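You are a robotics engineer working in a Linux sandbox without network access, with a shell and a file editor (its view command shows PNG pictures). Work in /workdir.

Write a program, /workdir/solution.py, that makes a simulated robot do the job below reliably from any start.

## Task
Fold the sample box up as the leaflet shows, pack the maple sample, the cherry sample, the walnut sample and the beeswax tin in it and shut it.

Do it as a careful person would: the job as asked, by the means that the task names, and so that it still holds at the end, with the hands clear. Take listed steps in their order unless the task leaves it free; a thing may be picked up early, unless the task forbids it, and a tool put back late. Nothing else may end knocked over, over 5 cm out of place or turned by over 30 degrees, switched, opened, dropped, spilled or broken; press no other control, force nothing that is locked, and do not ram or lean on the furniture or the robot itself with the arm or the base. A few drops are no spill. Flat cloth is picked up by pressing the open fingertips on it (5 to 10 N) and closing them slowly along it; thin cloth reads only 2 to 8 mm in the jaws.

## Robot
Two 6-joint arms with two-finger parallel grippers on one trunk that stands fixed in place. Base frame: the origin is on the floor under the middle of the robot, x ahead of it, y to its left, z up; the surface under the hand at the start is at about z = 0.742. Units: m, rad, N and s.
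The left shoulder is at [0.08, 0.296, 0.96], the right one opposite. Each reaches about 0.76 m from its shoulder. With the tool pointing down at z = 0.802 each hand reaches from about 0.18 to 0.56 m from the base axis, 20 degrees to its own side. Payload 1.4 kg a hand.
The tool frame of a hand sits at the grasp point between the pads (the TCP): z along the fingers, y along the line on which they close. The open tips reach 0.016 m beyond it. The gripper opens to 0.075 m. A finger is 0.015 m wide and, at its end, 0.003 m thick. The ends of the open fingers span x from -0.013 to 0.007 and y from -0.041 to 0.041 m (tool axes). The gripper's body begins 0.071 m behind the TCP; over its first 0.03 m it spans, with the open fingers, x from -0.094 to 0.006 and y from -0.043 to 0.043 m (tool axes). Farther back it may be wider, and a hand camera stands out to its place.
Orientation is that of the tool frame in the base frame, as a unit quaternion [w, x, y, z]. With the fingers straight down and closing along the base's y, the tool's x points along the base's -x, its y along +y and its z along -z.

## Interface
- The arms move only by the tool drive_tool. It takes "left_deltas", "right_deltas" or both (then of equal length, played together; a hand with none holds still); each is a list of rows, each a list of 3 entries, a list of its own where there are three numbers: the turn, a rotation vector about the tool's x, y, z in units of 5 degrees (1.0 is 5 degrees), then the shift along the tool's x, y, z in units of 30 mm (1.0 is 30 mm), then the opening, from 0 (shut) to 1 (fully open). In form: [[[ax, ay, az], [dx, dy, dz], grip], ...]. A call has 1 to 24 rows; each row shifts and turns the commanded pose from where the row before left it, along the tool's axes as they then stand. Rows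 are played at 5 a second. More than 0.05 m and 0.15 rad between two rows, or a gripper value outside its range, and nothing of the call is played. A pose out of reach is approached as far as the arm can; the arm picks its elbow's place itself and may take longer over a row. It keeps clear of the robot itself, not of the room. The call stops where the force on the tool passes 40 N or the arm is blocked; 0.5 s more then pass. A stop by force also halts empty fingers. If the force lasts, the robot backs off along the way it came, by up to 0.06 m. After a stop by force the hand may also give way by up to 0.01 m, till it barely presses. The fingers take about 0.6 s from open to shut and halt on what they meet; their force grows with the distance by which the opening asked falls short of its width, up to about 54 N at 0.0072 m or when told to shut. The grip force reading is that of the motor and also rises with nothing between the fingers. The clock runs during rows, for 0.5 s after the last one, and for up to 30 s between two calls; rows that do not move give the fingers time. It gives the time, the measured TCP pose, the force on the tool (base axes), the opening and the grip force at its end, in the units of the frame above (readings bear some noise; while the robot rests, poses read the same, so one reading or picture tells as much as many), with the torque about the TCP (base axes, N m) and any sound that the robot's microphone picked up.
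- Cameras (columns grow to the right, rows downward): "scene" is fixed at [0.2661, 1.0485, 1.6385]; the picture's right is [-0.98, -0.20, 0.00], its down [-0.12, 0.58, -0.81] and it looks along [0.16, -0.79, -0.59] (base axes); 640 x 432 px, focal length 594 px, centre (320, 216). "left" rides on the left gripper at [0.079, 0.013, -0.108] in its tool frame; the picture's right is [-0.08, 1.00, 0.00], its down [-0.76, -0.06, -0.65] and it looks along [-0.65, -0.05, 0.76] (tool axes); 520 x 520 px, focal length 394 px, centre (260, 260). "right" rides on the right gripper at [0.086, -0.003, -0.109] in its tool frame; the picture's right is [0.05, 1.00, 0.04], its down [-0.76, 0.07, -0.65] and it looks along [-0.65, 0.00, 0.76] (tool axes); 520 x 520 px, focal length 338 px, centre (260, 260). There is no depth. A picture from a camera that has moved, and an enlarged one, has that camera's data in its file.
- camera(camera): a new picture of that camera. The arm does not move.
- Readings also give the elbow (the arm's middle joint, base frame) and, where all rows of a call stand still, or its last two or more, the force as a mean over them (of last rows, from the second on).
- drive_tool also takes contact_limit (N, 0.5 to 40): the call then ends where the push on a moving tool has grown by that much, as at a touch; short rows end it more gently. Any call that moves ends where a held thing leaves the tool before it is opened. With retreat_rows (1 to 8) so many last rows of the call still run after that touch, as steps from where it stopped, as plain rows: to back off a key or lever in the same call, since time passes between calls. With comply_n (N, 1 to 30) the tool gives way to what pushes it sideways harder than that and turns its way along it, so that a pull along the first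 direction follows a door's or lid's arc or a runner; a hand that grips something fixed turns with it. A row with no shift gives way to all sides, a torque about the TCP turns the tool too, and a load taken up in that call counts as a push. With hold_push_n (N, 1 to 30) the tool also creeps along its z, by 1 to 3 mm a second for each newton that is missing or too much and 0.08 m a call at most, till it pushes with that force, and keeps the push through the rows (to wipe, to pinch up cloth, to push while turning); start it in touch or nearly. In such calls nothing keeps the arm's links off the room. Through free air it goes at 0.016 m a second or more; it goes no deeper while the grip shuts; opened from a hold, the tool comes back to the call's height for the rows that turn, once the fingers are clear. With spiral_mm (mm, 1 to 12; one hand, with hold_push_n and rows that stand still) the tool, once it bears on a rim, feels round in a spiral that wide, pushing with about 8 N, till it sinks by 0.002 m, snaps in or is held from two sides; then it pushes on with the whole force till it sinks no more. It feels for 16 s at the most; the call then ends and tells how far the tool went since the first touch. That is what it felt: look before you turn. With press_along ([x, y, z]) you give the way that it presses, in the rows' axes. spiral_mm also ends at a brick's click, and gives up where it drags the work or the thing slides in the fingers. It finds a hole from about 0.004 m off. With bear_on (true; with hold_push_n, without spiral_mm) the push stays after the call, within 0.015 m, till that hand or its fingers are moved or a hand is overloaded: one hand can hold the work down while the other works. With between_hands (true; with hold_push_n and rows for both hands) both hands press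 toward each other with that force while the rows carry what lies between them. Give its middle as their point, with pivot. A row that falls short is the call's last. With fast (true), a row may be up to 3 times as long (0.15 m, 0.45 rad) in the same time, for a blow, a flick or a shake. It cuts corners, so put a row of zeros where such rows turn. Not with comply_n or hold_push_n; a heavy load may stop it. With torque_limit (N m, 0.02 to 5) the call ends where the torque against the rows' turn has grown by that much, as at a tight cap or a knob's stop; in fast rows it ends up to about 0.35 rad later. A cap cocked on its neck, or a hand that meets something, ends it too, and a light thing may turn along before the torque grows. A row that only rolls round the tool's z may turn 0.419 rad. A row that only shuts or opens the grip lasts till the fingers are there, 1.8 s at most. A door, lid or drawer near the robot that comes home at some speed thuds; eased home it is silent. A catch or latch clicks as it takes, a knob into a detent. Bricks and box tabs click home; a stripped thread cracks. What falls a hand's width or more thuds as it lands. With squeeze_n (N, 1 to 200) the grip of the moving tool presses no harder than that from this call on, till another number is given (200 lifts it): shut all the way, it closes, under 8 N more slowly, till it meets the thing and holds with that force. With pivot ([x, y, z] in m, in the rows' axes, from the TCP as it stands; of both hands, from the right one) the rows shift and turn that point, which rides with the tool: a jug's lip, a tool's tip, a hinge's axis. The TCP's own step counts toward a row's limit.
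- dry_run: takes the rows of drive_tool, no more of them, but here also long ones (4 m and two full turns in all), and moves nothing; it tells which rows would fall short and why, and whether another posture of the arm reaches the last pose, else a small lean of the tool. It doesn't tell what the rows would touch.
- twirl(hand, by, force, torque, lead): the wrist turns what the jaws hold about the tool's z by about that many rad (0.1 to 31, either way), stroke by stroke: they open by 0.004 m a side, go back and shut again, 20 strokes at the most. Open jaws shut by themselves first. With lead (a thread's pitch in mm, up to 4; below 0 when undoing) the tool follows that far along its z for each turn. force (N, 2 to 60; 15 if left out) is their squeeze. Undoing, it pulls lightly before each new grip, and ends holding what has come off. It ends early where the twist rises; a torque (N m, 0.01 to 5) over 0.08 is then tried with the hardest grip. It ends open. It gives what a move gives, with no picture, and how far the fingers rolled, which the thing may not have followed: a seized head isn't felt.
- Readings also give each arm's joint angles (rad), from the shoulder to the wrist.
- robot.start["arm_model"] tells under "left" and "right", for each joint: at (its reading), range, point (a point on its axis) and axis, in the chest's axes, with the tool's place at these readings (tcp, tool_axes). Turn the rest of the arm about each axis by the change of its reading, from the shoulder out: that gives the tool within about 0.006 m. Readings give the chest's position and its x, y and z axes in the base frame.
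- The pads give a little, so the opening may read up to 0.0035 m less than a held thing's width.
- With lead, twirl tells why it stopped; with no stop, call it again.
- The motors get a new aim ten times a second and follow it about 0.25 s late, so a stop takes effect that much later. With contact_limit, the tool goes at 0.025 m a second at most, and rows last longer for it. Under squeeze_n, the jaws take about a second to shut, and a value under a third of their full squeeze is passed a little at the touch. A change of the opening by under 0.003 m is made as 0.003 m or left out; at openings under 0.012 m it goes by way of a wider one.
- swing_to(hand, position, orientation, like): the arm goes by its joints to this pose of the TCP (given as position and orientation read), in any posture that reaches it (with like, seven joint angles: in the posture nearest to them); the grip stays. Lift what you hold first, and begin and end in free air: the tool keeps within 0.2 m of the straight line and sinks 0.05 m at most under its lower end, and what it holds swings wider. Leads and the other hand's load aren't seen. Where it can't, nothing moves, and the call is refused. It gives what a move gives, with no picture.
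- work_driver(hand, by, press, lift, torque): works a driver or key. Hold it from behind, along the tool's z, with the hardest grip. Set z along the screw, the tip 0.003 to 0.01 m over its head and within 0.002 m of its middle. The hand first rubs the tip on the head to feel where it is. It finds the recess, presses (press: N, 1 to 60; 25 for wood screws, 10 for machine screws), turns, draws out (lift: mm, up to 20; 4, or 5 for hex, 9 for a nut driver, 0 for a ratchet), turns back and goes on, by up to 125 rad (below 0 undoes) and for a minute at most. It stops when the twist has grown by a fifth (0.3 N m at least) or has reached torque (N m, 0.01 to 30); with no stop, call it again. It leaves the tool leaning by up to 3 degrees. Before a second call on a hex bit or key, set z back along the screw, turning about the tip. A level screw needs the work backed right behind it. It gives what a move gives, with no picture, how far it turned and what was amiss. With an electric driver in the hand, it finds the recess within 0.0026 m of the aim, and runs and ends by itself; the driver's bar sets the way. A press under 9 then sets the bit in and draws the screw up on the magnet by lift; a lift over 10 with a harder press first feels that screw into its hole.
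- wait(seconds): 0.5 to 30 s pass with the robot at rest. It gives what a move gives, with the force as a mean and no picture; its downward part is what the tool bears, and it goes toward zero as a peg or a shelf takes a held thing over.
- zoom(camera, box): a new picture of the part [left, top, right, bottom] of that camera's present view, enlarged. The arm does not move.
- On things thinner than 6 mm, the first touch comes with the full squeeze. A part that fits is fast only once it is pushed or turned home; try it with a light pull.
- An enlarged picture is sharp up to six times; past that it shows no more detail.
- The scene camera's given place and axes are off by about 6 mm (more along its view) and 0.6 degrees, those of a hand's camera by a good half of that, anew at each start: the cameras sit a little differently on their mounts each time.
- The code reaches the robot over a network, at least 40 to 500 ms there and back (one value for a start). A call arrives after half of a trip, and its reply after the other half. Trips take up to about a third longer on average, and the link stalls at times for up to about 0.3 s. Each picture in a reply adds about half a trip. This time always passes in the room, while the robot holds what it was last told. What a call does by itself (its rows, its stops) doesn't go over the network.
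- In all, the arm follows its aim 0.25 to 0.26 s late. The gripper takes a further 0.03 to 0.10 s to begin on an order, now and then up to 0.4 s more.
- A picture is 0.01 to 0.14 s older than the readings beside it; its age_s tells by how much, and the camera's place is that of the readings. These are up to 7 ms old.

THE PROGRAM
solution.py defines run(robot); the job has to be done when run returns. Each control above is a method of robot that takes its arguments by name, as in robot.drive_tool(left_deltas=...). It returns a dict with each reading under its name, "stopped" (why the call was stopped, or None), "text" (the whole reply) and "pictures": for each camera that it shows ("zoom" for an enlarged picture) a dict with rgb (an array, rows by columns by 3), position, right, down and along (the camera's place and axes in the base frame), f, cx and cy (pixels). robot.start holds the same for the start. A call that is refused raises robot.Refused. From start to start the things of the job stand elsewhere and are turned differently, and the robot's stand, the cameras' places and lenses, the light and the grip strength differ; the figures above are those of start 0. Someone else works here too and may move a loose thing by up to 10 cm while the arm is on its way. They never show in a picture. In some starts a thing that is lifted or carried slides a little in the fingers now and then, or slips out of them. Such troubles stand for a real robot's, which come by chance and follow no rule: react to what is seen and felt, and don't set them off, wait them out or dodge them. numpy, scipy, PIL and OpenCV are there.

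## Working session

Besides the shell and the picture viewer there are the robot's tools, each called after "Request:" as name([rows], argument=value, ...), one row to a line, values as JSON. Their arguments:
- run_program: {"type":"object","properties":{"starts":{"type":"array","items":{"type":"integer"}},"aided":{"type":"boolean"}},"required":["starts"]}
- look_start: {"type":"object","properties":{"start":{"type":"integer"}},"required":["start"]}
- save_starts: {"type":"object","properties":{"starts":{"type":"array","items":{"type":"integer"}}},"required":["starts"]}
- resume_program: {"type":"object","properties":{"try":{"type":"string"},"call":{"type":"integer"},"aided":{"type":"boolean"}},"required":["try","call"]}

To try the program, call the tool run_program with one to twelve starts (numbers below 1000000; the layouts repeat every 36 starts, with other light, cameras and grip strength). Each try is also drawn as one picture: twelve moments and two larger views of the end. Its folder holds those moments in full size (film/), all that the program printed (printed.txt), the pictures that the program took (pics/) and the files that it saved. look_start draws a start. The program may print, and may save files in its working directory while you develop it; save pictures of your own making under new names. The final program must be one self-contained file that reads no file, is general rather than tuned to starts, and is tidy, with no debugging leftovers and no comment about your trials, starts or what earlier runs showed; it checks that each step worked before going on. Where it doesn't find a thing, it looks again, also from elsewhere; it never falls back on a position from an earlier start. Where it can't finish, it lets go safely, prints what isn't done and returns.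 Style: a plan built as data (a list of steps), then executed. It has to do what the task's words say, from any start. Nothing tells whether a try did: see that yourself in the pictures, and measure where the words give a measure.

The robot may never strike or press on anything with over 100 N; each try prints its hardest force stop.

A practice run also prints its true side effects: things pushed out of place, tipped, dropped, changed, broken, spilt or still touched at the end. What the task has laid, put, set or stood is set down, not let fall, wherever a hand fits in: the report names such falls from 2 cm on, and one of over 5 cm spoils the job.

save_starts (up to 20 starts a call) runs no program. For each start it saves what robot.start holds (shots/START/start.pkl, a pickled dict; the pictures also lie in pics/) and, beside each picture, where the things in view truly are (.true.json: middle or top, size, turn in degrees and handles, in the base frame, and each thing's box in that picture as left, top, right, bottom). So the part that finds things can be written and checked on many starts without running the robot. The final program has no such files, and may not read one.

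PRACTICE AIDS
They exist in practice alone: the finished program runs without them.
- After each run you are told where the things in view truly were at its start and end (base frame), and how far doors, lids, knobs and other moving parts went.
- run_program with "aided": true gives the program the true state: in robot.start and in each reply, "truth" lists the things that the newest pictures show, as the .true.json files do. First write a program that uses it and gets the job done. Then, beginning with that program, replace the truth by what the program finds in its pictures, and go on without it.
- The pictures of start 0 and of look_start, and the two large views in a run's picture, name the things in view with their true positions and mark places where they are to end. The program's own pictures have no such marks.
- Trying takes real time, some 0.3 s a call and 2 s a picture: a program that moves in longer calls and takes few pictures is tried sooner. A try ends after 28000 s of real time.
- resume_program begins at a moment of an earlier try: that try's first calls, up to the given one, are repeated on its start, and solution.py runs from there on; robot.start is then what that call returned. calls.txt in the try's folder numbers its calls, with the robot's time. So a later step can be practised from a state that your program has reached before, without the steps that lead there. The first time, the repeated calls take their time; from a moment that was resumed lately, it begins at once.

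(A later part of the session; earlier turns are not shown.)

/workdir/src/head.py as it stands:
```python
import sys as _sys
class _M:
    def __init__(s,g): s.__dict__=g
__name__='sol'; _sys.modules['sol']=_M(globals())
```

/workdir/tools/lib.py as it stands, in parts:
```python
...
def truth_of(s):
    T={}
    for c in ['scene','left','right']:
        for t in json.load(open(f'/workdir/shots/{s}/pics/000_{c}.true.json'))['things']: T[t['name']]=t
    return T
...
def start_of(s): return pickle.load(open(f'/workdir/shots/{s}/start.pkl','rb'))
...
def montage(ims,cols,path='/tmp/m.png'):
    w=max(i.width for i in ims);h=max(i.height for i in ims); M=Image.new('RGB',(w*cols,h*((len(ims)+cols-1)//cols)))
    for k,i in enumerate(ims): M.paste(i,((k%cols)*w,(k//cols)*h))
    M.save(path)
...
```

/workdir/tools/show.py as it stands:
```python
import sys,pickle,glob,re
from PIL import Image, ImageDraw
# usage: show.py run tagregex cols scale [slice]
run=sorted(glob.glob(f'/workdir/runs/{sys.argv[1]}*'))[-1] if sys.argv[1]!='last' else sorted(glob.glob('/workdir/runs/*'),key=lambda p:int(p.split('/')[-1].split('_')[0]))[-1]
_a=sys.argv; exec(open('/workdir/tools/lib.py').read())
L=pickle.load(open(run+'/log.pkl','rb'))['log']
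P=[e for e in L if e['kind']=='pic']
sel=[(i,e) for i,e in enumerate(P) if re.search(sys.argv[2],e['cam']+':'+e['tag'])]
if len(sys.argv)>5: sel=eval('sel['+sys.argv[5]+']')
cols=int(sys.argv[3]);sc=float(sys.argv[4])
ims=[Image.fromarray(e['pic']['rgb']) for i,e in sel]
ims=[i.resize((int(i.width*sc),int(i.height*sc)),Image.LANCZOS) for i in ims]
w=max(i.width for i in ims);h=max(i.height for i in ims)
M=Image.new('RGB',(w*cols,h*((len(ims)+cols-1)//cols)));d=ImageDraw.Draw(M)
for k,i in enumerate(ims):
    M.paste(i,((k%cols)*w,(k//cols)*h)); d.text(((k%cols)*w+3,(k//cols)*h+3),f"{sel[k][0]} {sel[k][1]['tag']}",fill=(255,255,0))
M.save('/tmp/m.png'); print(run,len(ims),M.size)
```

Request:
resume_program(try="069_start12", call=530, aided=true)

```text
start 12: the program ran to its end; ended at 1494 s after 31 calls; force stops 0; side effects: sample box lid is still touched; picture: runs/070_start12/film.png
truly, at the start (base frame, m): sample box middle [0.47, 0.077, 0.736], turned -169.0 degrees; maple sample middle [0.347, 0.424, 0.743], turned 20.0 degrees; sample box inside top [0.47, 0.075, 0.737], turned -169.0 degrees; cherry sample middle [0.718, 0.369, 0.743], turned -112.0 degrees; walnut sample middle [0.46, 0.465, 0.743], turned 63.0 degrees; beeswax tin middle [0.41, -0.308, 0.743], turned -160.0 degrees; sample box right front ear middle [0.33, 0.159, 0.736], turned to -0.0 degrees (shut 90.0, open 0.0); sample box right back ear middle [0.37, -0.051, 0.736], turned to 0.0 degrees (shut 90.0, open 0.0); sample box right side middle [0.35, 0.054, 0.736], turned to 0.0 degrees (shut 90.0, open 0.0); sample box inner wall middle [0.439, 0.238, 0.736], turned to -0.0 degrees (shut 90.0, open 0.0); sample box wall top middle [0.444, 0.21, 0.736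], turned to -0.0 degrees (shut 90.0, open 0.0); sample box front wall middle [0.45, 0.182, 0.736], turned to -0.0 degrees (shut 90.0, open 0.0); sample box right lid wing middle [0.4, -0.153, 0.736], turned to 0.0 degrees (shut 90.0, open 0.0); sample box back wall middle [0.49, -0.029, 0.736], turned to -0.0 degrees (shut 90.0, open 0.0); sample box lid middle [0.509, -0.129, 0.736], turned to 0.0 degrees (shut 90.0, open 0.0); sample box left front ear middle [0.57, 0.205, 0.736], turned to -0.0 degrees (shut 90.0, open 0.0)
truly, at the end (base frame, m): sample box middle [0.387, 0.058, 0.736], turned -171.0 degrees; maple sample middle [0.347, 0.424, 0.743], turned 20.0 degrees; sample box inside top [0.387, 0.056, 0.737], turned -171.0 degrees; cherry sample middle [0.718, 0.369, 0.743], turned -112.0 degrees; walnut sample middle [0.46, 0.465, 0.743], turned 63.0 degrees; beeswax tin middle [0.409, -0.322, 0.743], turned -155.0 degrees; sample box lid middle [0.389, 0.044, 0.814], turned to 74.0 degrees (shut 90.0, open 0.0); sample box lid flap middle [0.377, 0.119, 0.82], turned to 99.4 degrees (shut 90.0, open 0.0); sample box wall top middle [0.375, 0.135, 0.787], turned to 89.2 degrees (shut 90.0, open 0.0); sample box right lid wing middle [0.299, 0.04, 0.797], turned to 98.9 degrees (shut 90.0, open 0.0); sample box left lid wing middle [0.476, 0.067, 0.796], turned to 96.5 degrees (shut 90.0, open 0.0); sample box inner wall middle [0.375, 0.131, 0.762], turned to 90.0 degrees (shut 90.0, open 0.0); sample box back wall middle [0.4, -0.025, 0.761], turned to 85.4 degrees (shut 90.0, open 0.0); sample box front wall middle [0.374, 0.139, 0.761], turned to 89.4 degrees (shut 90.0, open 0.0); sample box right side middle [0.292, 0.043, 0.761], turned to 91.5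 degrees (shut 90.0, open 0.0); sample box left side middle [0.482, 0.072, 0.761], turned to 89.9 degrees (shut 90.0, open 0.0)
truly, parts that move: sample box right front ear turns from 90 (shut) to 0 (open) degrees: -0 at the start, -0 to -0 on the way, -0 at the end; sample box right back ear turns from 90 (shut) to 0 (open) degrees: 0 at the start, 0 to 89.2 on the way, 89.2 at the end; sample box right side turns from 90 (shut) to 0 (open) degrees: 0 at the start, 0 to 91.5 on the way, 91.5 at the end; sample box inner wall turns from 90 (shut) to 0 (open) degrees: -0 at the start, -0 to 90.1 on the way, 90 at the end; sample box wall top turns from 90 (shut) to 0 (open) degrees: -0 at the start, -0 to 91.5 on the way, 89.2 at the end; sample box front wall turns from 90 (shut) to 0 (open) degrees: -0 at the start, -0 to 90.5 on the way, 89.4 at the end; sample box right lid wing turns from 90 (shut) to 0 (open) degrees: 0 at the start, 0 to 102.6 on the way, 98.9 at the end; sample box back wall turns from 90 (shut) to 0 (open) degrees: -0 at the start, -3.1 to 90.5 on the way, 85.4 at the end
0 llw=96.5 ls=89.9 lid=74 lf=99.4 rlw=98.9 rs=91.5 wt=89.2 box [0.387, 0.058, 0.736] -171.0 tilt 0
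```

```bash
cd /workdir && ./out 60 | grep -v '^       ' | sed 's/fw=[0-9.]* //; s/iw=[0-9.]* //; s/wt=[0-9.]* //'; python3 tools/show.py last 'up|rest' 4 0.6
```

```text
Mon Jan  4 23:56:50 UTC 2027
/workdir/runs/070_start12
  [533] watch bw=23(None)[13/17] lid=17(16.8)[30/36] fit 442/668 moved [3. 3.] 0.6 err [ 2. -4.  0.] tilt 0
   choose left cost 58 room 0.05 z [ -0.   64.3 -76.6] q [ 33.  15. 129.  17.  55. -54.] min q3 129
  [538] watch  fit 487/760 moved [-5.  1.] -0.6 err [ 4. -1.  0.] tilt 0
CHECKPOINT clasped call 538 clock 1449.7
    (50, 30, 30) r aim [  0.  136.6 160.3] is [ -1.9 135.1 161.8] F [ 2.1  1.1 -0.6] push [-0.4 -1.  -0.9] g64.7
  [541] up: bw=50.7 llw=99.3 lid=29.1 lf=100.1 rbe=87.7 rlw=99.5 rs=90.2 box [0.385, 0.005, 0.736] 176.0 tilt 0
    (70, 36, 30) r aim [  0.   66.5 166.6] is [ -2.1  66.7 166.4] F [ 5.2  3.4 -1.6] push [ 0.  -0.9 -0.7] g54.8
  [543] up: bw=66.8 llw=99.3 lid=39 lf=100 rbe=88.3 rlw=99.5 rs=90.2 box [0.385, 0.005, 0.736] 176.0 tilt 0
    (88, 42, 30) r aim [  0.    5.4 146.1] is [ -3.4  19.8 156.3] F [2.1 8.1 6.7] push [ 0.  -5.9 -7.2] g45.1
  [545] up: bw=81.2 llw=99.3 lid=39.9 lf=100 rbe=89.1 rlw=99.8 rs=90.2 box [0.386, 0.008, 0.736] 177.0 tilt 0
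    (90, 52, 30) r aim [  0.  -14.5 127.9] is [ -6.1  11.4 155. ] F [ 1.6 13.  13.5] push [ -0.1 -11.4 -14.7] g45.1
  [547] up: bw=80.7 llw=99.3 lid=40.8 lf=100 rbe=89.2 rlw=102.6 rs=91.1 box [0.389, 0.015, 0.736] 180.0 tilt 0
CHECKPOINT half call 547 clock 1467.8
    (90, 65, 30) r aim [ -0.  -29.3 104.3] is [ -7.8 -35.6 129.5] F [6.2 6.9 6.7] push [ 0.1 -3.1 -7.8] g45.1
  [551] up: bw=76.1 lbe=93.1 llw=98.1 ls=89.2 lid=57.1 lf=102.3 rlw=98.9 box [0.389, 0.058, 0.736] -171.0 tilt 0
    (90, 75, 30) r aim [ -0.  -37.   84.4] is [ -0.4 -45.1  90.1] F [-4.  -1.5  1.8] push [-0.4  1.1 -2.1] g44.7
  [553] up: bw=87.9 llw=96.5 ls=89.9 lid=66.1 lf=99.7 rlw=98.9 rs=91.5 box [0.389, 0.057, 0.736] -171.0 tilt 0
    (90, 82, 30) r aim [ -0.  -40.2  69.7] is [ -0.5 -44.2  75.8] F [-1.1  0.   1.6] push [-0.3 -0.1 -2.6] g44.7
  [555] up: bw=90.2 llw=96.5 ls=89.9 lid=72.4 lf=99.6 rlw=98.9 rs=91.5 box [0.389, 0.057, 0.736] -171.0 tilt 0
    (90, 90, 30) r aim [ -0.  -41.6  52.6] is [ -0.6 -45.4  58. ] F [ 0.4 -0.3  3.2] push [-0.2  0.2 -2.5] g44.7
  [557] up: bw=90.2 llw=96.5 ls=89.9 lid=85.9 lf=99.4 rlw=98.9 rs=91.5 box [0.389, 0.056, 0.736] -171.0 tilt 0
  [559] up: bw=90.5 llw=96.5 ls=89.9 lid=92.3 lf=99.8 rlw=98.9 rs=91.5 box [0.388, 0.055, 0.736] -171.0 tilt 0
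  [561] up: bw=85.4 llw=96.5 ls=89.9 lid=74 lf=99.4 rlw=98.9 rs=91.5 box [0.387, 0.058, 0.736] -171.0 tilt 0
/workdir/runs/070_start12 10 (1536, 777)
```

View /tmp/m.png

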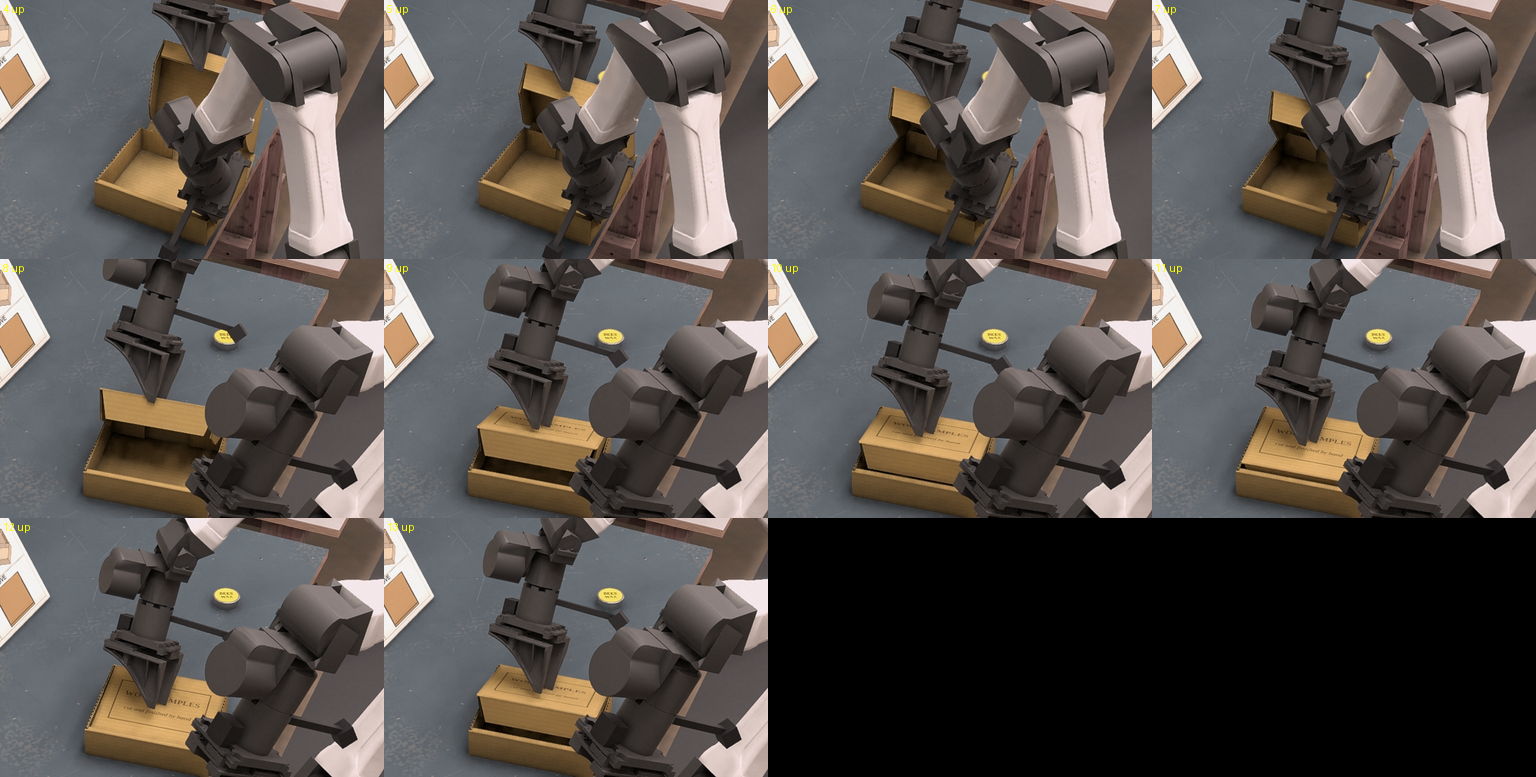

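```bash
cd /workdir
cat tools/edges.py; python3 - <<'E'
exec(open('/workdir/tools/lib.py').read())
import collections
print(collections.Counter(n for s in range(36) for n in truth_of(s) if 'sample box' not in n))
montage([Image.fromarray(np.asarray(start_of(s)['pictures']['scene']['rgb'],np.uint8)).resize((480,324)) for s in (1,3,5,7,9,11,16,19,21,25,29,33)],3)
E
```

```text
exec(open('/workdir/tools/lib.py').read())
from PIL import Image, ImageDraw
xs=np.arange(0.1,1.0,0.004); ys=np.arange(-0.7,0.7,0.004)
X,Y=np.meshgrid(xs,ys,indexing='ij')
tiles=[]; out={}
for s in range(36):
    st=start_of(s); T=truth_of(s); b=T['sample box']; z=b['foot_top_z'][0]
    B=pose(turn(EZ,b['yaw']),b['centre']); G=np.stack([X,Y,np.full_like(X,z)],-1)
    pts,nr=outline_samples(); ring=apply(B,pts+nr*0.02)
    tot=np.zeros(X.shape,bool); front=np.zeros(X.shape,bool)
    for c in ('scene','left','right'):
        v=View(st['pictures'][c],c)
        if c!='scene': v.hidden=hand_outline(v,inverse(read_pose(st,c))@v.place,0.075)
        px=v.pixels(ring); col=sample(v.smooth,px); w=sample(v.warmth,px); ok=v.shows(px)&(w<-0.04)
        if ok.sum()<5: continue
        ch=lambda c:(c+5)/(c+5).sum(-1,keepdims=True)
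        ref=np.median(ch(col[ok]),0); px=v.pixels(G); img=sample(v.smooth,px)
        m=(np.linalg.norm(ch(img)-ref,axis=-1)<0.55*np.linalg.norm(ref-1/3))&v.shows(px)
        m=cv2.morphologyEx(m.astype(np.uint8),cv2.MORPH_OPEN,np.ones((3,3)))>0
        tot|=m
        if c=='scene': base=img.copy()
    inside=np.zeros(X.shape,np.uint8); o=apply(B,np.c_[OUTLINE,0*OUTLINE[:,0]]); cv2.fillPoly(inside,[np.int32(np.c_[(o[:,1]+.7)/.004,(o[:,0]-.1)/.004])],1)
    n,lab=cv2.connectedComponents((tot|(cv2.dilate(inside,np.ones((5,5)))>0)).astype(np.uint8)); tot&=lab==lab[inside>0][0]
    first=np.array([(ys[j],xs[np.argmax(tot[:,j])]) for j in range(len(ys)) if tot[:,j].any()])
    best=max(((np.sum(np.abs(first[:,1]-k*first[:,0]-c)<0.005),k,c) for k in np.arange(-.4,.4,.01) for c in np.arange(.11,.45,.002)))
    out[s]=best[1:]
    near=o[np.argmin(o[:,0]-best[1]*o[:,1])]
    print(s,'edge x@0 %.3f slope %.0f n=%d'%(best[2],np.degrees(np.arctan(best[1])),best[0]),'box',b['centre'][:2],b['yaw'],end=' | ' if s%2==0 else '\n')
    base[tot]=base[tot]*.5+(0,110,0); base[inside>0]=(200,150,80)
    im=Image.fromarray(np.uint8(np.clip(base,0,255))[::-1,::-1]); d=ImageDraw.Draw(im); P=lambda x,y:((.7-y)/.004,(1-x)/.004)
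    d.line([P(best[2]+best[1]*y,y) for y in(-.7,.7)],fill='red'); d.text((2,2),str(s),fill='yellow')
    for x in (.44,.62): d.line([P(x,.2),P(x,-.2)],fill='white')
    for k,t in T.items():
        if k.endswith(('sample','tin')): x,y=P(*t['centre'][:2]); d.ellipse([x-6,y-6,x+6,y+6],outline='magenta')
    tiles.append(im.resize((315,202)))
pickle.dump(out,open('tools/edges.pkl','wb'))
M=Image.new('RGB',(315*6,202*6))
for k,t in enumerate(tiles): M.paste(t,(k%6*315,k//6*202))
M.save('/tmp/m.png')
Counter({'maple sample': 36, 'cherry sample': 36, 'walnut sample': 35, 'beeswax tin': 34})
```

View /tmp/m.png

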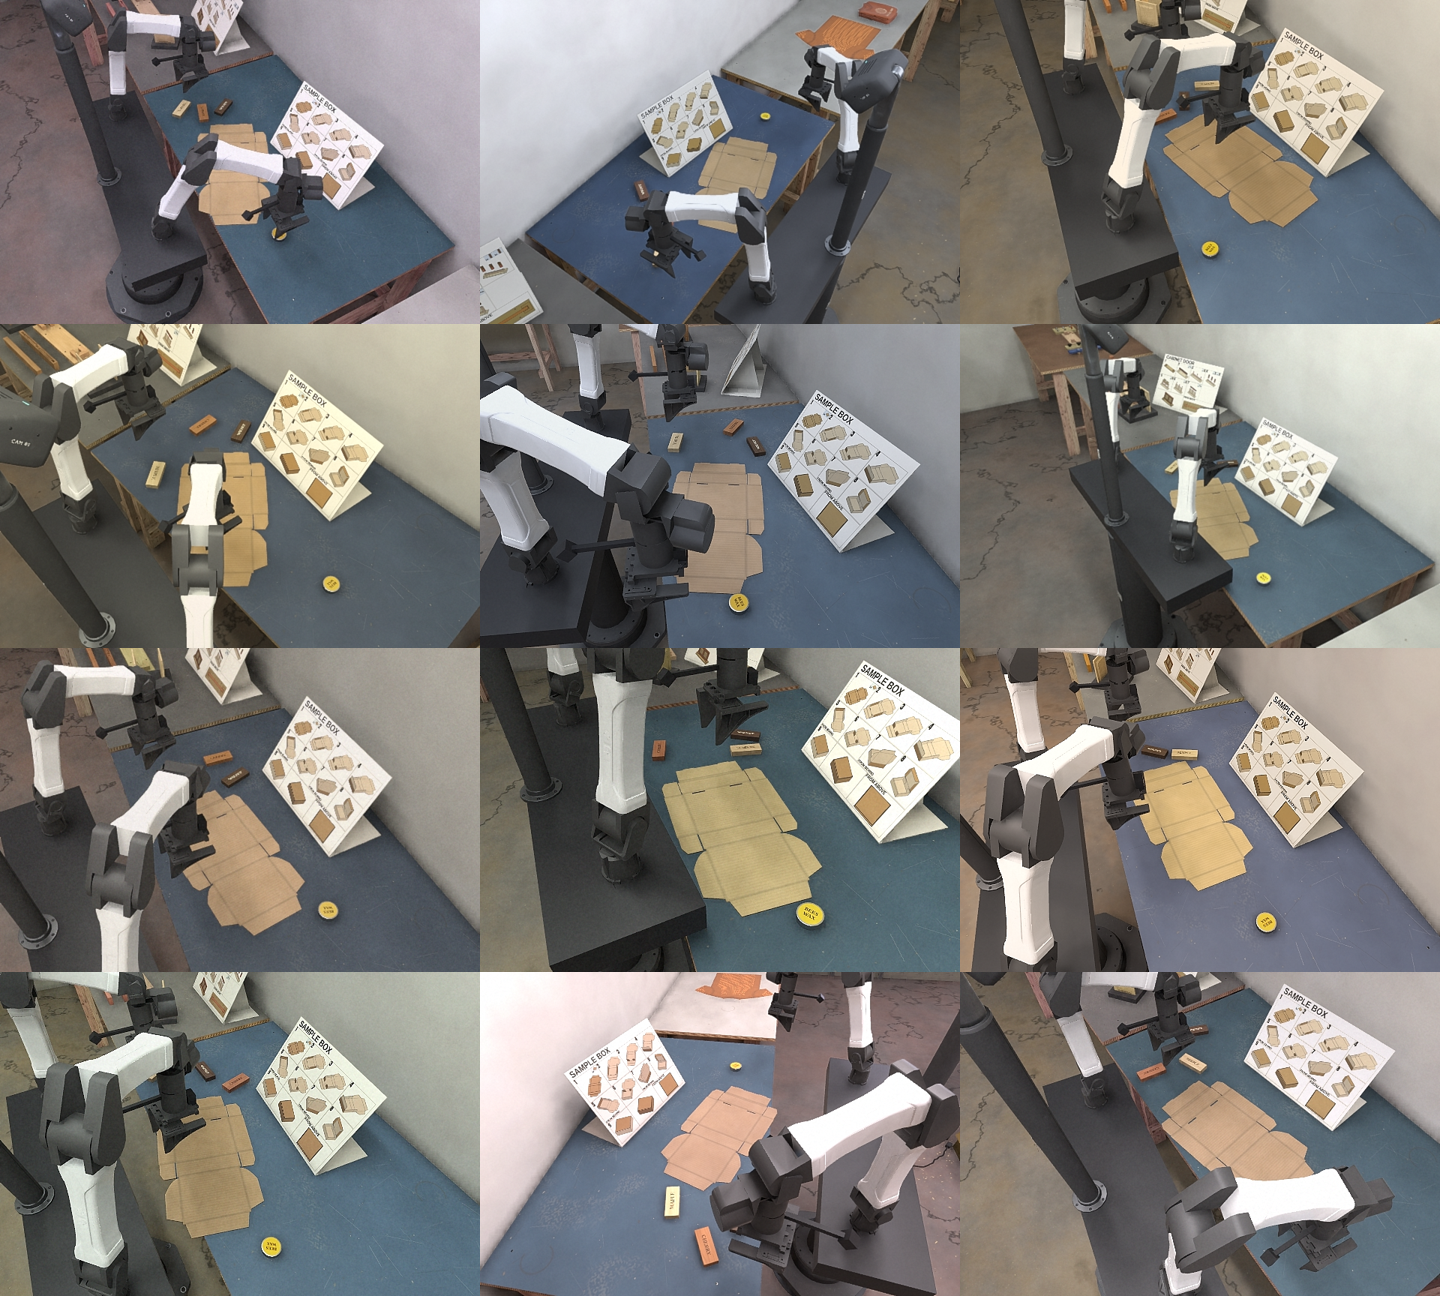

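```bash
cd /workdir && ls && wc -l src/*.py && cat mk && cat src/head.py && cat src/kin.py
```

```text
exp
mk
out
pics
runs
shots
solution.py
src
start0
tools
   74 src/arm.py
  210 src/carton.py
   75 src/dev.py
   60 src/dev0.py
  323 src/fold.py
    4 src/head.py
  172 src/job.py
   88 src/job0.py
  140 src/kin.py
  241 src/rig.py
  188 src/see.py
  105 src/space.py
   82 src/survey.py
 1762 total
#!/bin/bash
cd /workdir/src; cat head.py $(cat ORDER) dev.py ../exp/$1.py > ../solution.py; date; [ -n "$2" ] && python3 ../tools/dry.py $3
true
import sys as _sys
class _M:
    def __init__(s,g): s.__dict__=g
__name__='sol'; _sys.modules['sol']=_M(globals())
import copy
import itertools

import numpy as np
import cv2
from scipy.optimize import least_squares
from scipy.spatial.distance import cdist
from scipy.spatial.transform import Rotation

# ---------------------------------------------------------------- geometry

HANDS = ("left", "right")
JOINTS = [0, 1, 3, 4, 5, 6]
EX, EY, EZ = np.eye(3)


def other_hand(hand):
    return HANDS[hand == "left"]


def vec(*values):
    return np.array(values, float)


def unit(v):
    v = np.asarray(v, float)
    return v / np.linalg.norm(v)


def sind(degrees):
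    return np.sin(np.radians(degrees))


def cosd(degrees):
    return np.cos(np.radians(degrees))


def rot(rotvec):
    return cv2.Rodrigues(np.asarray(rotvec, float))[0]


def rotvec_of(matrix):
    return Rotation.from_matrix(matrix).as_rotvec()


def turn(axis, degrees):
    return rot(unit(axis) * np.radians(degrees))


def pose(rotation=None, position=(0, 0, 0)):
    T = np.eye(4)
    if rotation is not None:
        T[:3, :3] = rotation
    T[:3, 3] = position
    return T


def inverse(T):
    return pose(T[:3, :3].T, -T[:3, :3].T @ T[:3, 3])


def apply(T, points):
    return np.asarray(points, float) @ T[:3, :3].T + T[:3, 3]


def about(point, rotation):
    """The motion that turns space about a point."""
    return pose(rotation, point - rotation @ point)


def blend(A, B, share):
    step = rotvec_of(A[:3, :3].T @ B[:3, :3])
    return pose(A[:3, :3] @ rot(step * share), A[:3, 3] + (B[:3, 3] - A[:3, 3]) * share)


def difference(A, B):
    """Shift and turn, in the outer frame, that lead from pose A to pose B."""
    return np.concatenate([B[:3, 3] - A[:3, 3], rotvec_of(B[:3, :3] @ A[:3, :3].T)])


def read_pose(reply, hand):
    w, x, y, z = reply[hand + "_orientation"]
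    return pose(Rotation.from_quat([x, y, z, w]).as_matrix(), reply[hand + "_position"])


def read_joints(reply, hand):
    return np.array(reply[hand + "_joint angles"], float)[JOINTS]


class Chain:
    """Kinematics of one arm, as its motors see it."""

    def __init__(self, start, hand):
        model = start["arm_model"][hand]
        chest = pose(np.array(start["chest axes"], float).T, start["chest position"])
        self.rest = np.array(model["at"])[JOINTS]
        self.low, self.high = np.array(model["range"])[JOINTS].T
        self.points = apply(chest, np.array(model["point"])[JOINTS])
        self.axes = np.array([unit(chest[:3, :3] @ model["axis"][j]) for j in JOINTS])
        axes = Rotation.from_matrix(chest[:3, :3] @ np.array(model["tool_axes"]).T).as_matrix()
        self.tool = pose(axes, apply(chest, model["tcp"]))

    def links(self, q):
        """How each link has moved from the posture of the model."""
        T, out = np.eye(4), []
        for point, axis, angle in zip(self.points, self.axes, q - self.rest):
            T = T @ about(point, rot(axis * angle))
            out.append(T)
        return out

    def frames(self, q):
        """The tool's pose, and a point and the direction of each joint's axis."""
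        links = self.links(q)
        points = np.array([apply(T, p) for T, p in zip(links, self.points)])
        axes = np.array([T[:3, :3] @ a for T, a in zip(links, self.axes)])
        return links[-1] @ self.tool, points, axes

    def forward(self, q):
        return self.links(q)[-1] @ self.tool

    def jacobian(self, q):
        T, points, axes = self.frames(q)
        return T, np.vstack([np.cross(axes, T[:3, 3] - points).T, axes.T])

    def solve(self, goal, seed, margin=0.0):
        """Joint angles near seed that reach the pose, and what is left over (m)."""
        q = np.array(seed, float)
        weight = vec(1, 1, 1, 0.2, 0.2, 0.2)
        for _ in range(60):
            T, J = self.jacobian(q)
            miss = difference(T, goal) * weight
            if np.linalg.norm(miss) < 2e-5:
                break
            J = J * weight[:, None]
            step = np.linalg.solve(J.T @ J + 1e-5 * np.eye(6), J.T @ miss)
            step *= min(1.0, 0.4 / np.abs(step).max())
            before, q = q, np.clip(q + step, self.low + margin, self.high - margin)
            if np.abs(q - before).max() < 1e-5:
                break
        return q, np.linalg.norm(miss)
```

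```bash
cd /workdir && cat src/see.py src/arm.py
```

```text
# ---------------------------------------------------------------- pictures

def camera_pose(picture):
    axes = np.array([picture["right"], picture["down"], picture["along"]], float).T
    return pose(Rotation.from_matrix(axes).as_matrix(), picture["position"])


def nudged(T, step):
    """The pose shifted and turned in its own axes."""
    return T @ pose(rot(step[3:6]), step[:3])


def sample(image, pixels):
    """Values of an image at places (column, row); the border repeats outside."""
    flat = np.asarray(pixels, np.float32).reshape(-1, pixels.shape[-2] if pixels.ndim > 2 else 1, 2)
    values = cv2.remap(image, flat[..., 0], flat[..., 1], cv2.INTER_CUBIC, borderMode=cv2.BORDER_REPLICATE)
    return values.reshape(pixels.shape[:-1] + image.shape[2:])


class View:
    """A picture with the place it was taken from."""

    def __init__(self, picture, camera, place=None):
        self.camera = camera
        self.rgb = np.asarray(picture["rgb"], np.float32)
        self.f = picture["f"]
        self.centre = vec(picture["cx"] - 0.5, picture["cy"] - 0.5)
        self.size = vec(*self.rgb.shape[1::-1])
        self.given = camera_pose(picture)
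        self.place = self.given if place is None else place
        self.smooth = cv2.GaussianBlur(self.rgb, (0, 0), 0.7)
        red, blue = self.smooth[..., 0], self.smooth[..., 2]
        self.red = np.ascontiguousarray(red)
        self.warmth = (red - blue) / (red + blue + 20)
        self.brown = np.maximum(red - 0.5 * blue, 0)
        self.hidden = np.zeros(red.shape, np.uint8)

    def pixels(self, points, place=None):
        local = apply(inverse(self.place if place is None else place), points)
        return local[..., :2] / np.maximum(local[..., 2:], 1e-3) * self.f + self.centre

    def shows(self, pixels):
        """Whether these places are in the picture and not behind the robot."""
        within = np.all((pixels > 2) & (pixels < self.size - 3), axis=-1)
        at = np.clip(np.round(pixels), 0, self.size - 1).astype(int)
        return within & (self.hidden[at[..., 1], at[..., 0]] == 0)

    def hide(self, balls):
        """Marks what these balls (x, y, z, radius) cover."""
        depths = apply(inverse(self.place), balls[:, :3])[:, 2]
        for pixel, depth, radius in zip(self.pixels(balls[:, :3]), depths, balls[:, 3]):
            slant = np.linalg.norm(self.rays(pixel))
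            if depth > radius and slant < 2:
                cv2.circle(self.hidden, np.round(pixel).astype(int), int(self.f * radius / depth * slant) + 3, 1, -1)

    def rays(self, pixels):
        flat = (np.asarray(pixels, float) - self.centre) / self.f
        return np.concatenate([flat, np.ones_like(flat[..., :1])], -1) @ self.place[:3, :3].T

    def on_level(self, pixels, height):
        rays = self.rays(pixels)
        return self.place[:3, 3] + rays * (height - self.place[2, 3]) / rays[..., 2:]


def hand_outline(view, camera_on_tool, gap):
    """Mask of the part of a hand camera's picture that its own gripper fills."""
    mask = np.zeros(view.rgb.shape[:2], np.uint8)
    for corners in gripper_solids(gap)[:5]:
        hull = cv2.convexHull(view.pixels(corners, camera_on_tool).astype(np.float32))
        cv2.fillConvexPoly(mask, np.clip(hull, -5000, 5000).astype(np.int32), 1)
    return cv2.dilate(mask, np.ones((13, 13), np.uint8))


def gripper_solids(gap):
    """Corner points (tool frame) of convex solids that cover a gripper."""
    def slab(z, x_from, x_to, y_from, y_to):
        return [(x, y, z) for x in (x_from, x_to) for y in (y_from, y_to)]
    half = gap / 2
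    end = slab(0.016, -0.006, 0.005, half, half + 0.003)
    middle = slab(-0.012, -0.021, 0.007, half, half + 0.008)
    root = slab(-0.065, -0.075, 0.008, half, half + 0.026)
    solids = [np.array(part) * (1, side, 1) for side in (1, -1) for part in (end + middle, middle + root)]
    wide = max(0.046, half + 0.028)
    solids.append(np.array(slab(-0.060, -0.096, 0.008, -wide, wide) + slab(-0.095, -0.096, 0.008, -wide, wide)))
    return solids


def find_fingertips(opened, shut, camera_on_tool):
    """Where the outer edges of the fingers end in a picture with open and one with shut jaws."""
    found = []
    for view, behind, y, sides in ((opened, shut, -0.039, [-1]), (opened, shut, 0.039, [1]),
                                   (shut, opened, 0.0, [-1, 1])):
        across, down = np.meshgrid(np.arange(-0.016, 0.016, 1e-4), np.arange(-0.012, 0.024, 1e-4))
        points = vec(0.005, y, 0.016) + across[..., None] * EY + down[..., None] * vec(-0.84, 0, -0.54)
        pixels = view.pixels(points, camera_on_tool)
        front, back = sample(view.smooth, pixels), sample(behind.smooth, pixels)
        change = cv2.GaussianBlur(np.linalg.norm(front - back, axis=2), (0, 0), 2)
        level = np.percentile(change[200:260], 85)
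        if level < 25:
            return None
        _, labels = cv2.connectedComponents((change > level / 2).astype(np.uint8))
        finger = labels == labels[300, np.argmax(cv2.blur(change, (61, 1))[300])]
        top = np.argmax(finger.any(axis=1))
        if not 20 < top < 220:
            return None
        for side in sides:
            ends = [np.nonzero(row)[0][-1 if side > 0 else 0] for row in finger[top + 15:top + 46]]
            found.append(pixels[top + 30, int(round(np.mean(ends)))])
    return np.array(found)


HALF_OUTLINE = np.array([
    (0, -187.3), (35, -187.3), (38, -190.3), (68, -190.3), (71, -187.3), (91, -187.3), (93.5, -139.5),
    (93.5, -132.5), (99.5, -132.5), (99.5, -137), (135.5, -137), (145.5, -117), (145.5, -78), (147.5, -78),
    (147.5, 78), (145.5, 78), (145.5, 117), (135.5, 137), (99.5, 137), (92, 138.5), (103, 142), (115, 151.5),
    (126, 167), (135, 186), (135, 262), (92, 278.7), (92, 285.5), (87.5, 285.5), (76, 328), (0, 328)]) / 1000
OUTLINE = np.vstack([HALF_OUTLINE, HALF_OUTLINE[::-1] * (-1, 1)])
CARD = 0.003


def outline_samples():
    points, normals = [], []
    for a, b in zip(OUTLINE[:-1], OUTLINE[1:]):
        length = np.linalg.norm(b - a)
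        for run in np.arange(0.003, length - 0.002, 0.003) if length > 0.015 else ():
            way = (b - a) / length
            points.append([*(a + way * run), CARD / 2])
            normals.append([way[1], -way[0], 0])
    return np.array(points), np.array(normals)


def match_blank(views, level, middle, reach, headings):
    """The pose of the flat blank that best fits the colours around a place, and how well (0 to 1)."""
    cell, radius = 0.004, 0.34
    steps = np.arange(-reach - radius, reach + radius, cell)
    x, y = np.meshgrid(middle[0] + steps, middle[1] + steps)
    ground = np.stack([x, y, np.full_like(x, level)], -1)
    evidence = np.zeros(x.shape, np.float32)
    for view in views:
        pixels = view.pixels(ground)
        warmth = sample(view.warmth, pixels)
        evidence += view.shows(pixels) * ((warmth > 0.09) * 1.0 - (warmth < -0.03))
    evidence = np.clip(evidence, -1, 1)
    size, centre = int(2 * radius / cell), vec(0, 0.07)
    best = (-1.0, None)
    for heading in headings:
        R = turn(EZ, heading)
        inside = np.zeros((size, size), np.uint8)
        cv2.fillPoly(inside, [np.round(((OUTLINE - centre) @ R[:2, :2].T + radius) / cell).astype(np.int32)], 1)
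        disc = cv2.getStructuringElement(cv2.MORPH_ELLIPSE, (13, 13))
        template = (2.0 * inside - cv2.dilate(inside, disc) - 0.7 * cv2.erode(inside, disc)).astype(np.float32)
        _, score, _, corner = cv2.minMaxLoc(cv2.matchTemplate(evidence, template, cv2.TM_CCORR))
        score /= np.abs(template).sum()
        if score > best[0]:
            place = ground[corner[1], corner[0]] + (radius, radius, 0) - R[:, :2] @ centre
            best = (score, pose(R, place))
    return best[1], best[0]


def fit_blank(view, guess, searches=(0.016, 0.010, 0.005, 0.003, 0.003)):
    """The flat blank's pose in the camera's frame, with its covariance, from the outline."""
    points, normals = outline_samples()
    index, B = np.arange(len(points)), guess
    for search in searches:
        offsets = np.linspace(-search, search, 49)
        pixels = view.pixels(apply(B, points[:, None] + normals[:, None] * offsets[:, None]))
        profile = sample(view.red if search < 0.004 else view.warmth, pixels)
        at = np.argmin(cv2.blur(np.gradient(profile, axis=1), (5, 1)), axis=1)
        seen = pixels[index, at]
        outer, inner = (view.pixels(apply(B, points + normals * (offsets[at] + d)[:, None])) for d in (0.007, -0.004))
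        warm_out, warm_in = sample(view.warmth, outer), sample(view.warmth, inner)
        good = (view.shows(outer) & view.shows(inner) & (warm_in - warm_out > 0.16) & (warm_out < 0.03)
                & (at > 2) & (at < 46))
        if good.sum() < 60:
            return None
        along = view.pixels(apply(B, points + 1e-3 * np.cross(EZ, normals))) - view.pixels(apply(B, points))
        across = (along[:, ::-1] * (1, -1) / np.linalg.norm(along, axis=1)[:, None])[good]

        def misses(step):
            gaps = seen[good] - view.pixels(apply(nudged(B, step), points[good]))
            return np.concatenate([(gaps * across).sum(axis=1), step * vec(1, 1, 1, 0.3, 0.3, 0.3) * 2e4 * search])
        fit = least_squares(misses, np.zeros(6), loss="cauchy", f_scale=150 * search)
        B = nudged(B, fit.x)
    if np.sum(np.abs(fit.fun[:-6]) < 0.7) < max(60, 0.7 * good.sum()):
        return None
    return inverse(view.place) @ B, 0.5 * np.linalg.inv(fit.jac[:-6].T @ fit.jac[:-6] + np.eye(6))


# ---------------------------------------------------------------- arms

# Kinds of error between an arm's readings and its true place: slots and usual size.
OFFSET, GAIN, SAG, PLAY, FOOT, MOUNT, LENGTH = (slice(6 * k, 6 * k + 6) for k in range(7))
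ERROR_SPREAD = np.concatenate([
    np.radians([1.0, 1.0, 1.0, 2.5, 2.5, 2.5]),
    [0.006] * 6,
    np.radians([0.01, 0.08, 0.08, 0.3, 0.3, 0.01]),
    np.radians([0.05, 0.01, 0.01, 0.08, 0.08, 0.08]),
    [0.005] * 3, np.radians([1.0, 1.2, 0.3]),
    [0.003] * 3, np.radians([0.4] * 3),
    [0.003] * 6])
ERROR_USUAL = np.zeros(len(ERROR_SPREAD))
ERROR_USUAL[SAG] = np.radians([0, 0.05, 0.05, 0.25, 0.25, 0])
ERROR_USUAL[PLAY] = np.radians([0.13, 0, 0, 0.12, 0.12, 0.05])
LINK_WEIGHTS = vec(0, 14, 10, 4.5, 4, 7)
CARRIES = np.triu(np.ones((6, 6)))
STIFFNESS = vec(80, 80, 80, 10, 10, 10)
FRICTION = vec(0.4, 0.6, 0.6, 0.06, 0.06, 0.06)
DEAD_BAND = 0.004


class Arm:
    """One arm: where its tool truly is for given motor angles, and the reverse."""

    def __init__(self, start, hand):
        self.hand = hand
        self.side = 1 if hand == "left" else -1
        self.chain = Chain(start, hand)
        self.errors = ERROR_USUAL.copy()
        self.mount = inverse(read_pose(start, hand)) @ camera_pose(start["pictures"][hand])
        self.sent = read_pose(start, hand)
        self.aim = self.chain.solve(self.sent, read_joints(start, hand))[0]
        self.grip = min(1.0, start[hand + "_finger_gap"] / 0.0745)
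        self.load, self.drift = np.zeros(6), np.zeros(6)

    def frames(self, q, errors=None, swing=0.0):
        """True pose of the tool, true joint points and axes."""
        e = self.errors if errors is None else errors
        T, points, axes = self.chain.frames(q)
        middles = (points + np.vstack([points[1:], apply(T, (-0.04, 0, -0.05))])) / 2
        lever = CARRIES @ (middles * LINK_WEIGHTS[:, None]) - points * (CARRIES @ LINK_WEIGHTS)[:, None]
        load = lever[:, 0] * axes[:, 1] - lever[:, 1] * axes[:, 0]
        lean = np.tanh(load / 0.05)
        lean[0] = -swing
        bent = q + e[OFFSET] + e[GAIN] * (q - vec(0.5, 0.6, 1.4, 1, 1.5, 0)) + e[SAG] * load + e[PLAY] * lean
        T, points, axes = self.chain.frames(bent)
        T[:3, 3] += e[LENGTH] @ np.diff(np.vstack([points, T[:3, 3]]), axis=0)
        foot = about(points[0], rot(e[FOOT][3:]))
        foot[:3, 3] += e[FOOT][:3]
        return foot @ T, apply(foot, points), axes @ foot[:3, :3].T

    def tool(self, q):
        return self.frames(q)[0]

    def beyond(self, q, load):
        """The motor angles to ask for so that the soft joints stay at q while the tool exerts a load."""
        return q + self.chain.jacobian(q)[1].T @ load / STIFFNESS

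    def camera_on_tool(self, errors=None):
        e = (self.errors if errors is None else errors)[MOUNT]
        return self.mount @ pose(rot(e[3:]), e[:3])

    def solve(self, goal, seed, margin=0.02):
        """Motor angles that bring the tool truly to the pose, and what is left over (m)."""
        q, miss = np.array(seed, float), 0.0
        for _ in range(4):
            before = q
            q, miss = self.chain.solve(goal @ inverse(self.tool(q)) @ self.chain.forward(q), q, margin)
            if np.abs(q - before).max() < 4e-3:
                break
        return q, miss
```

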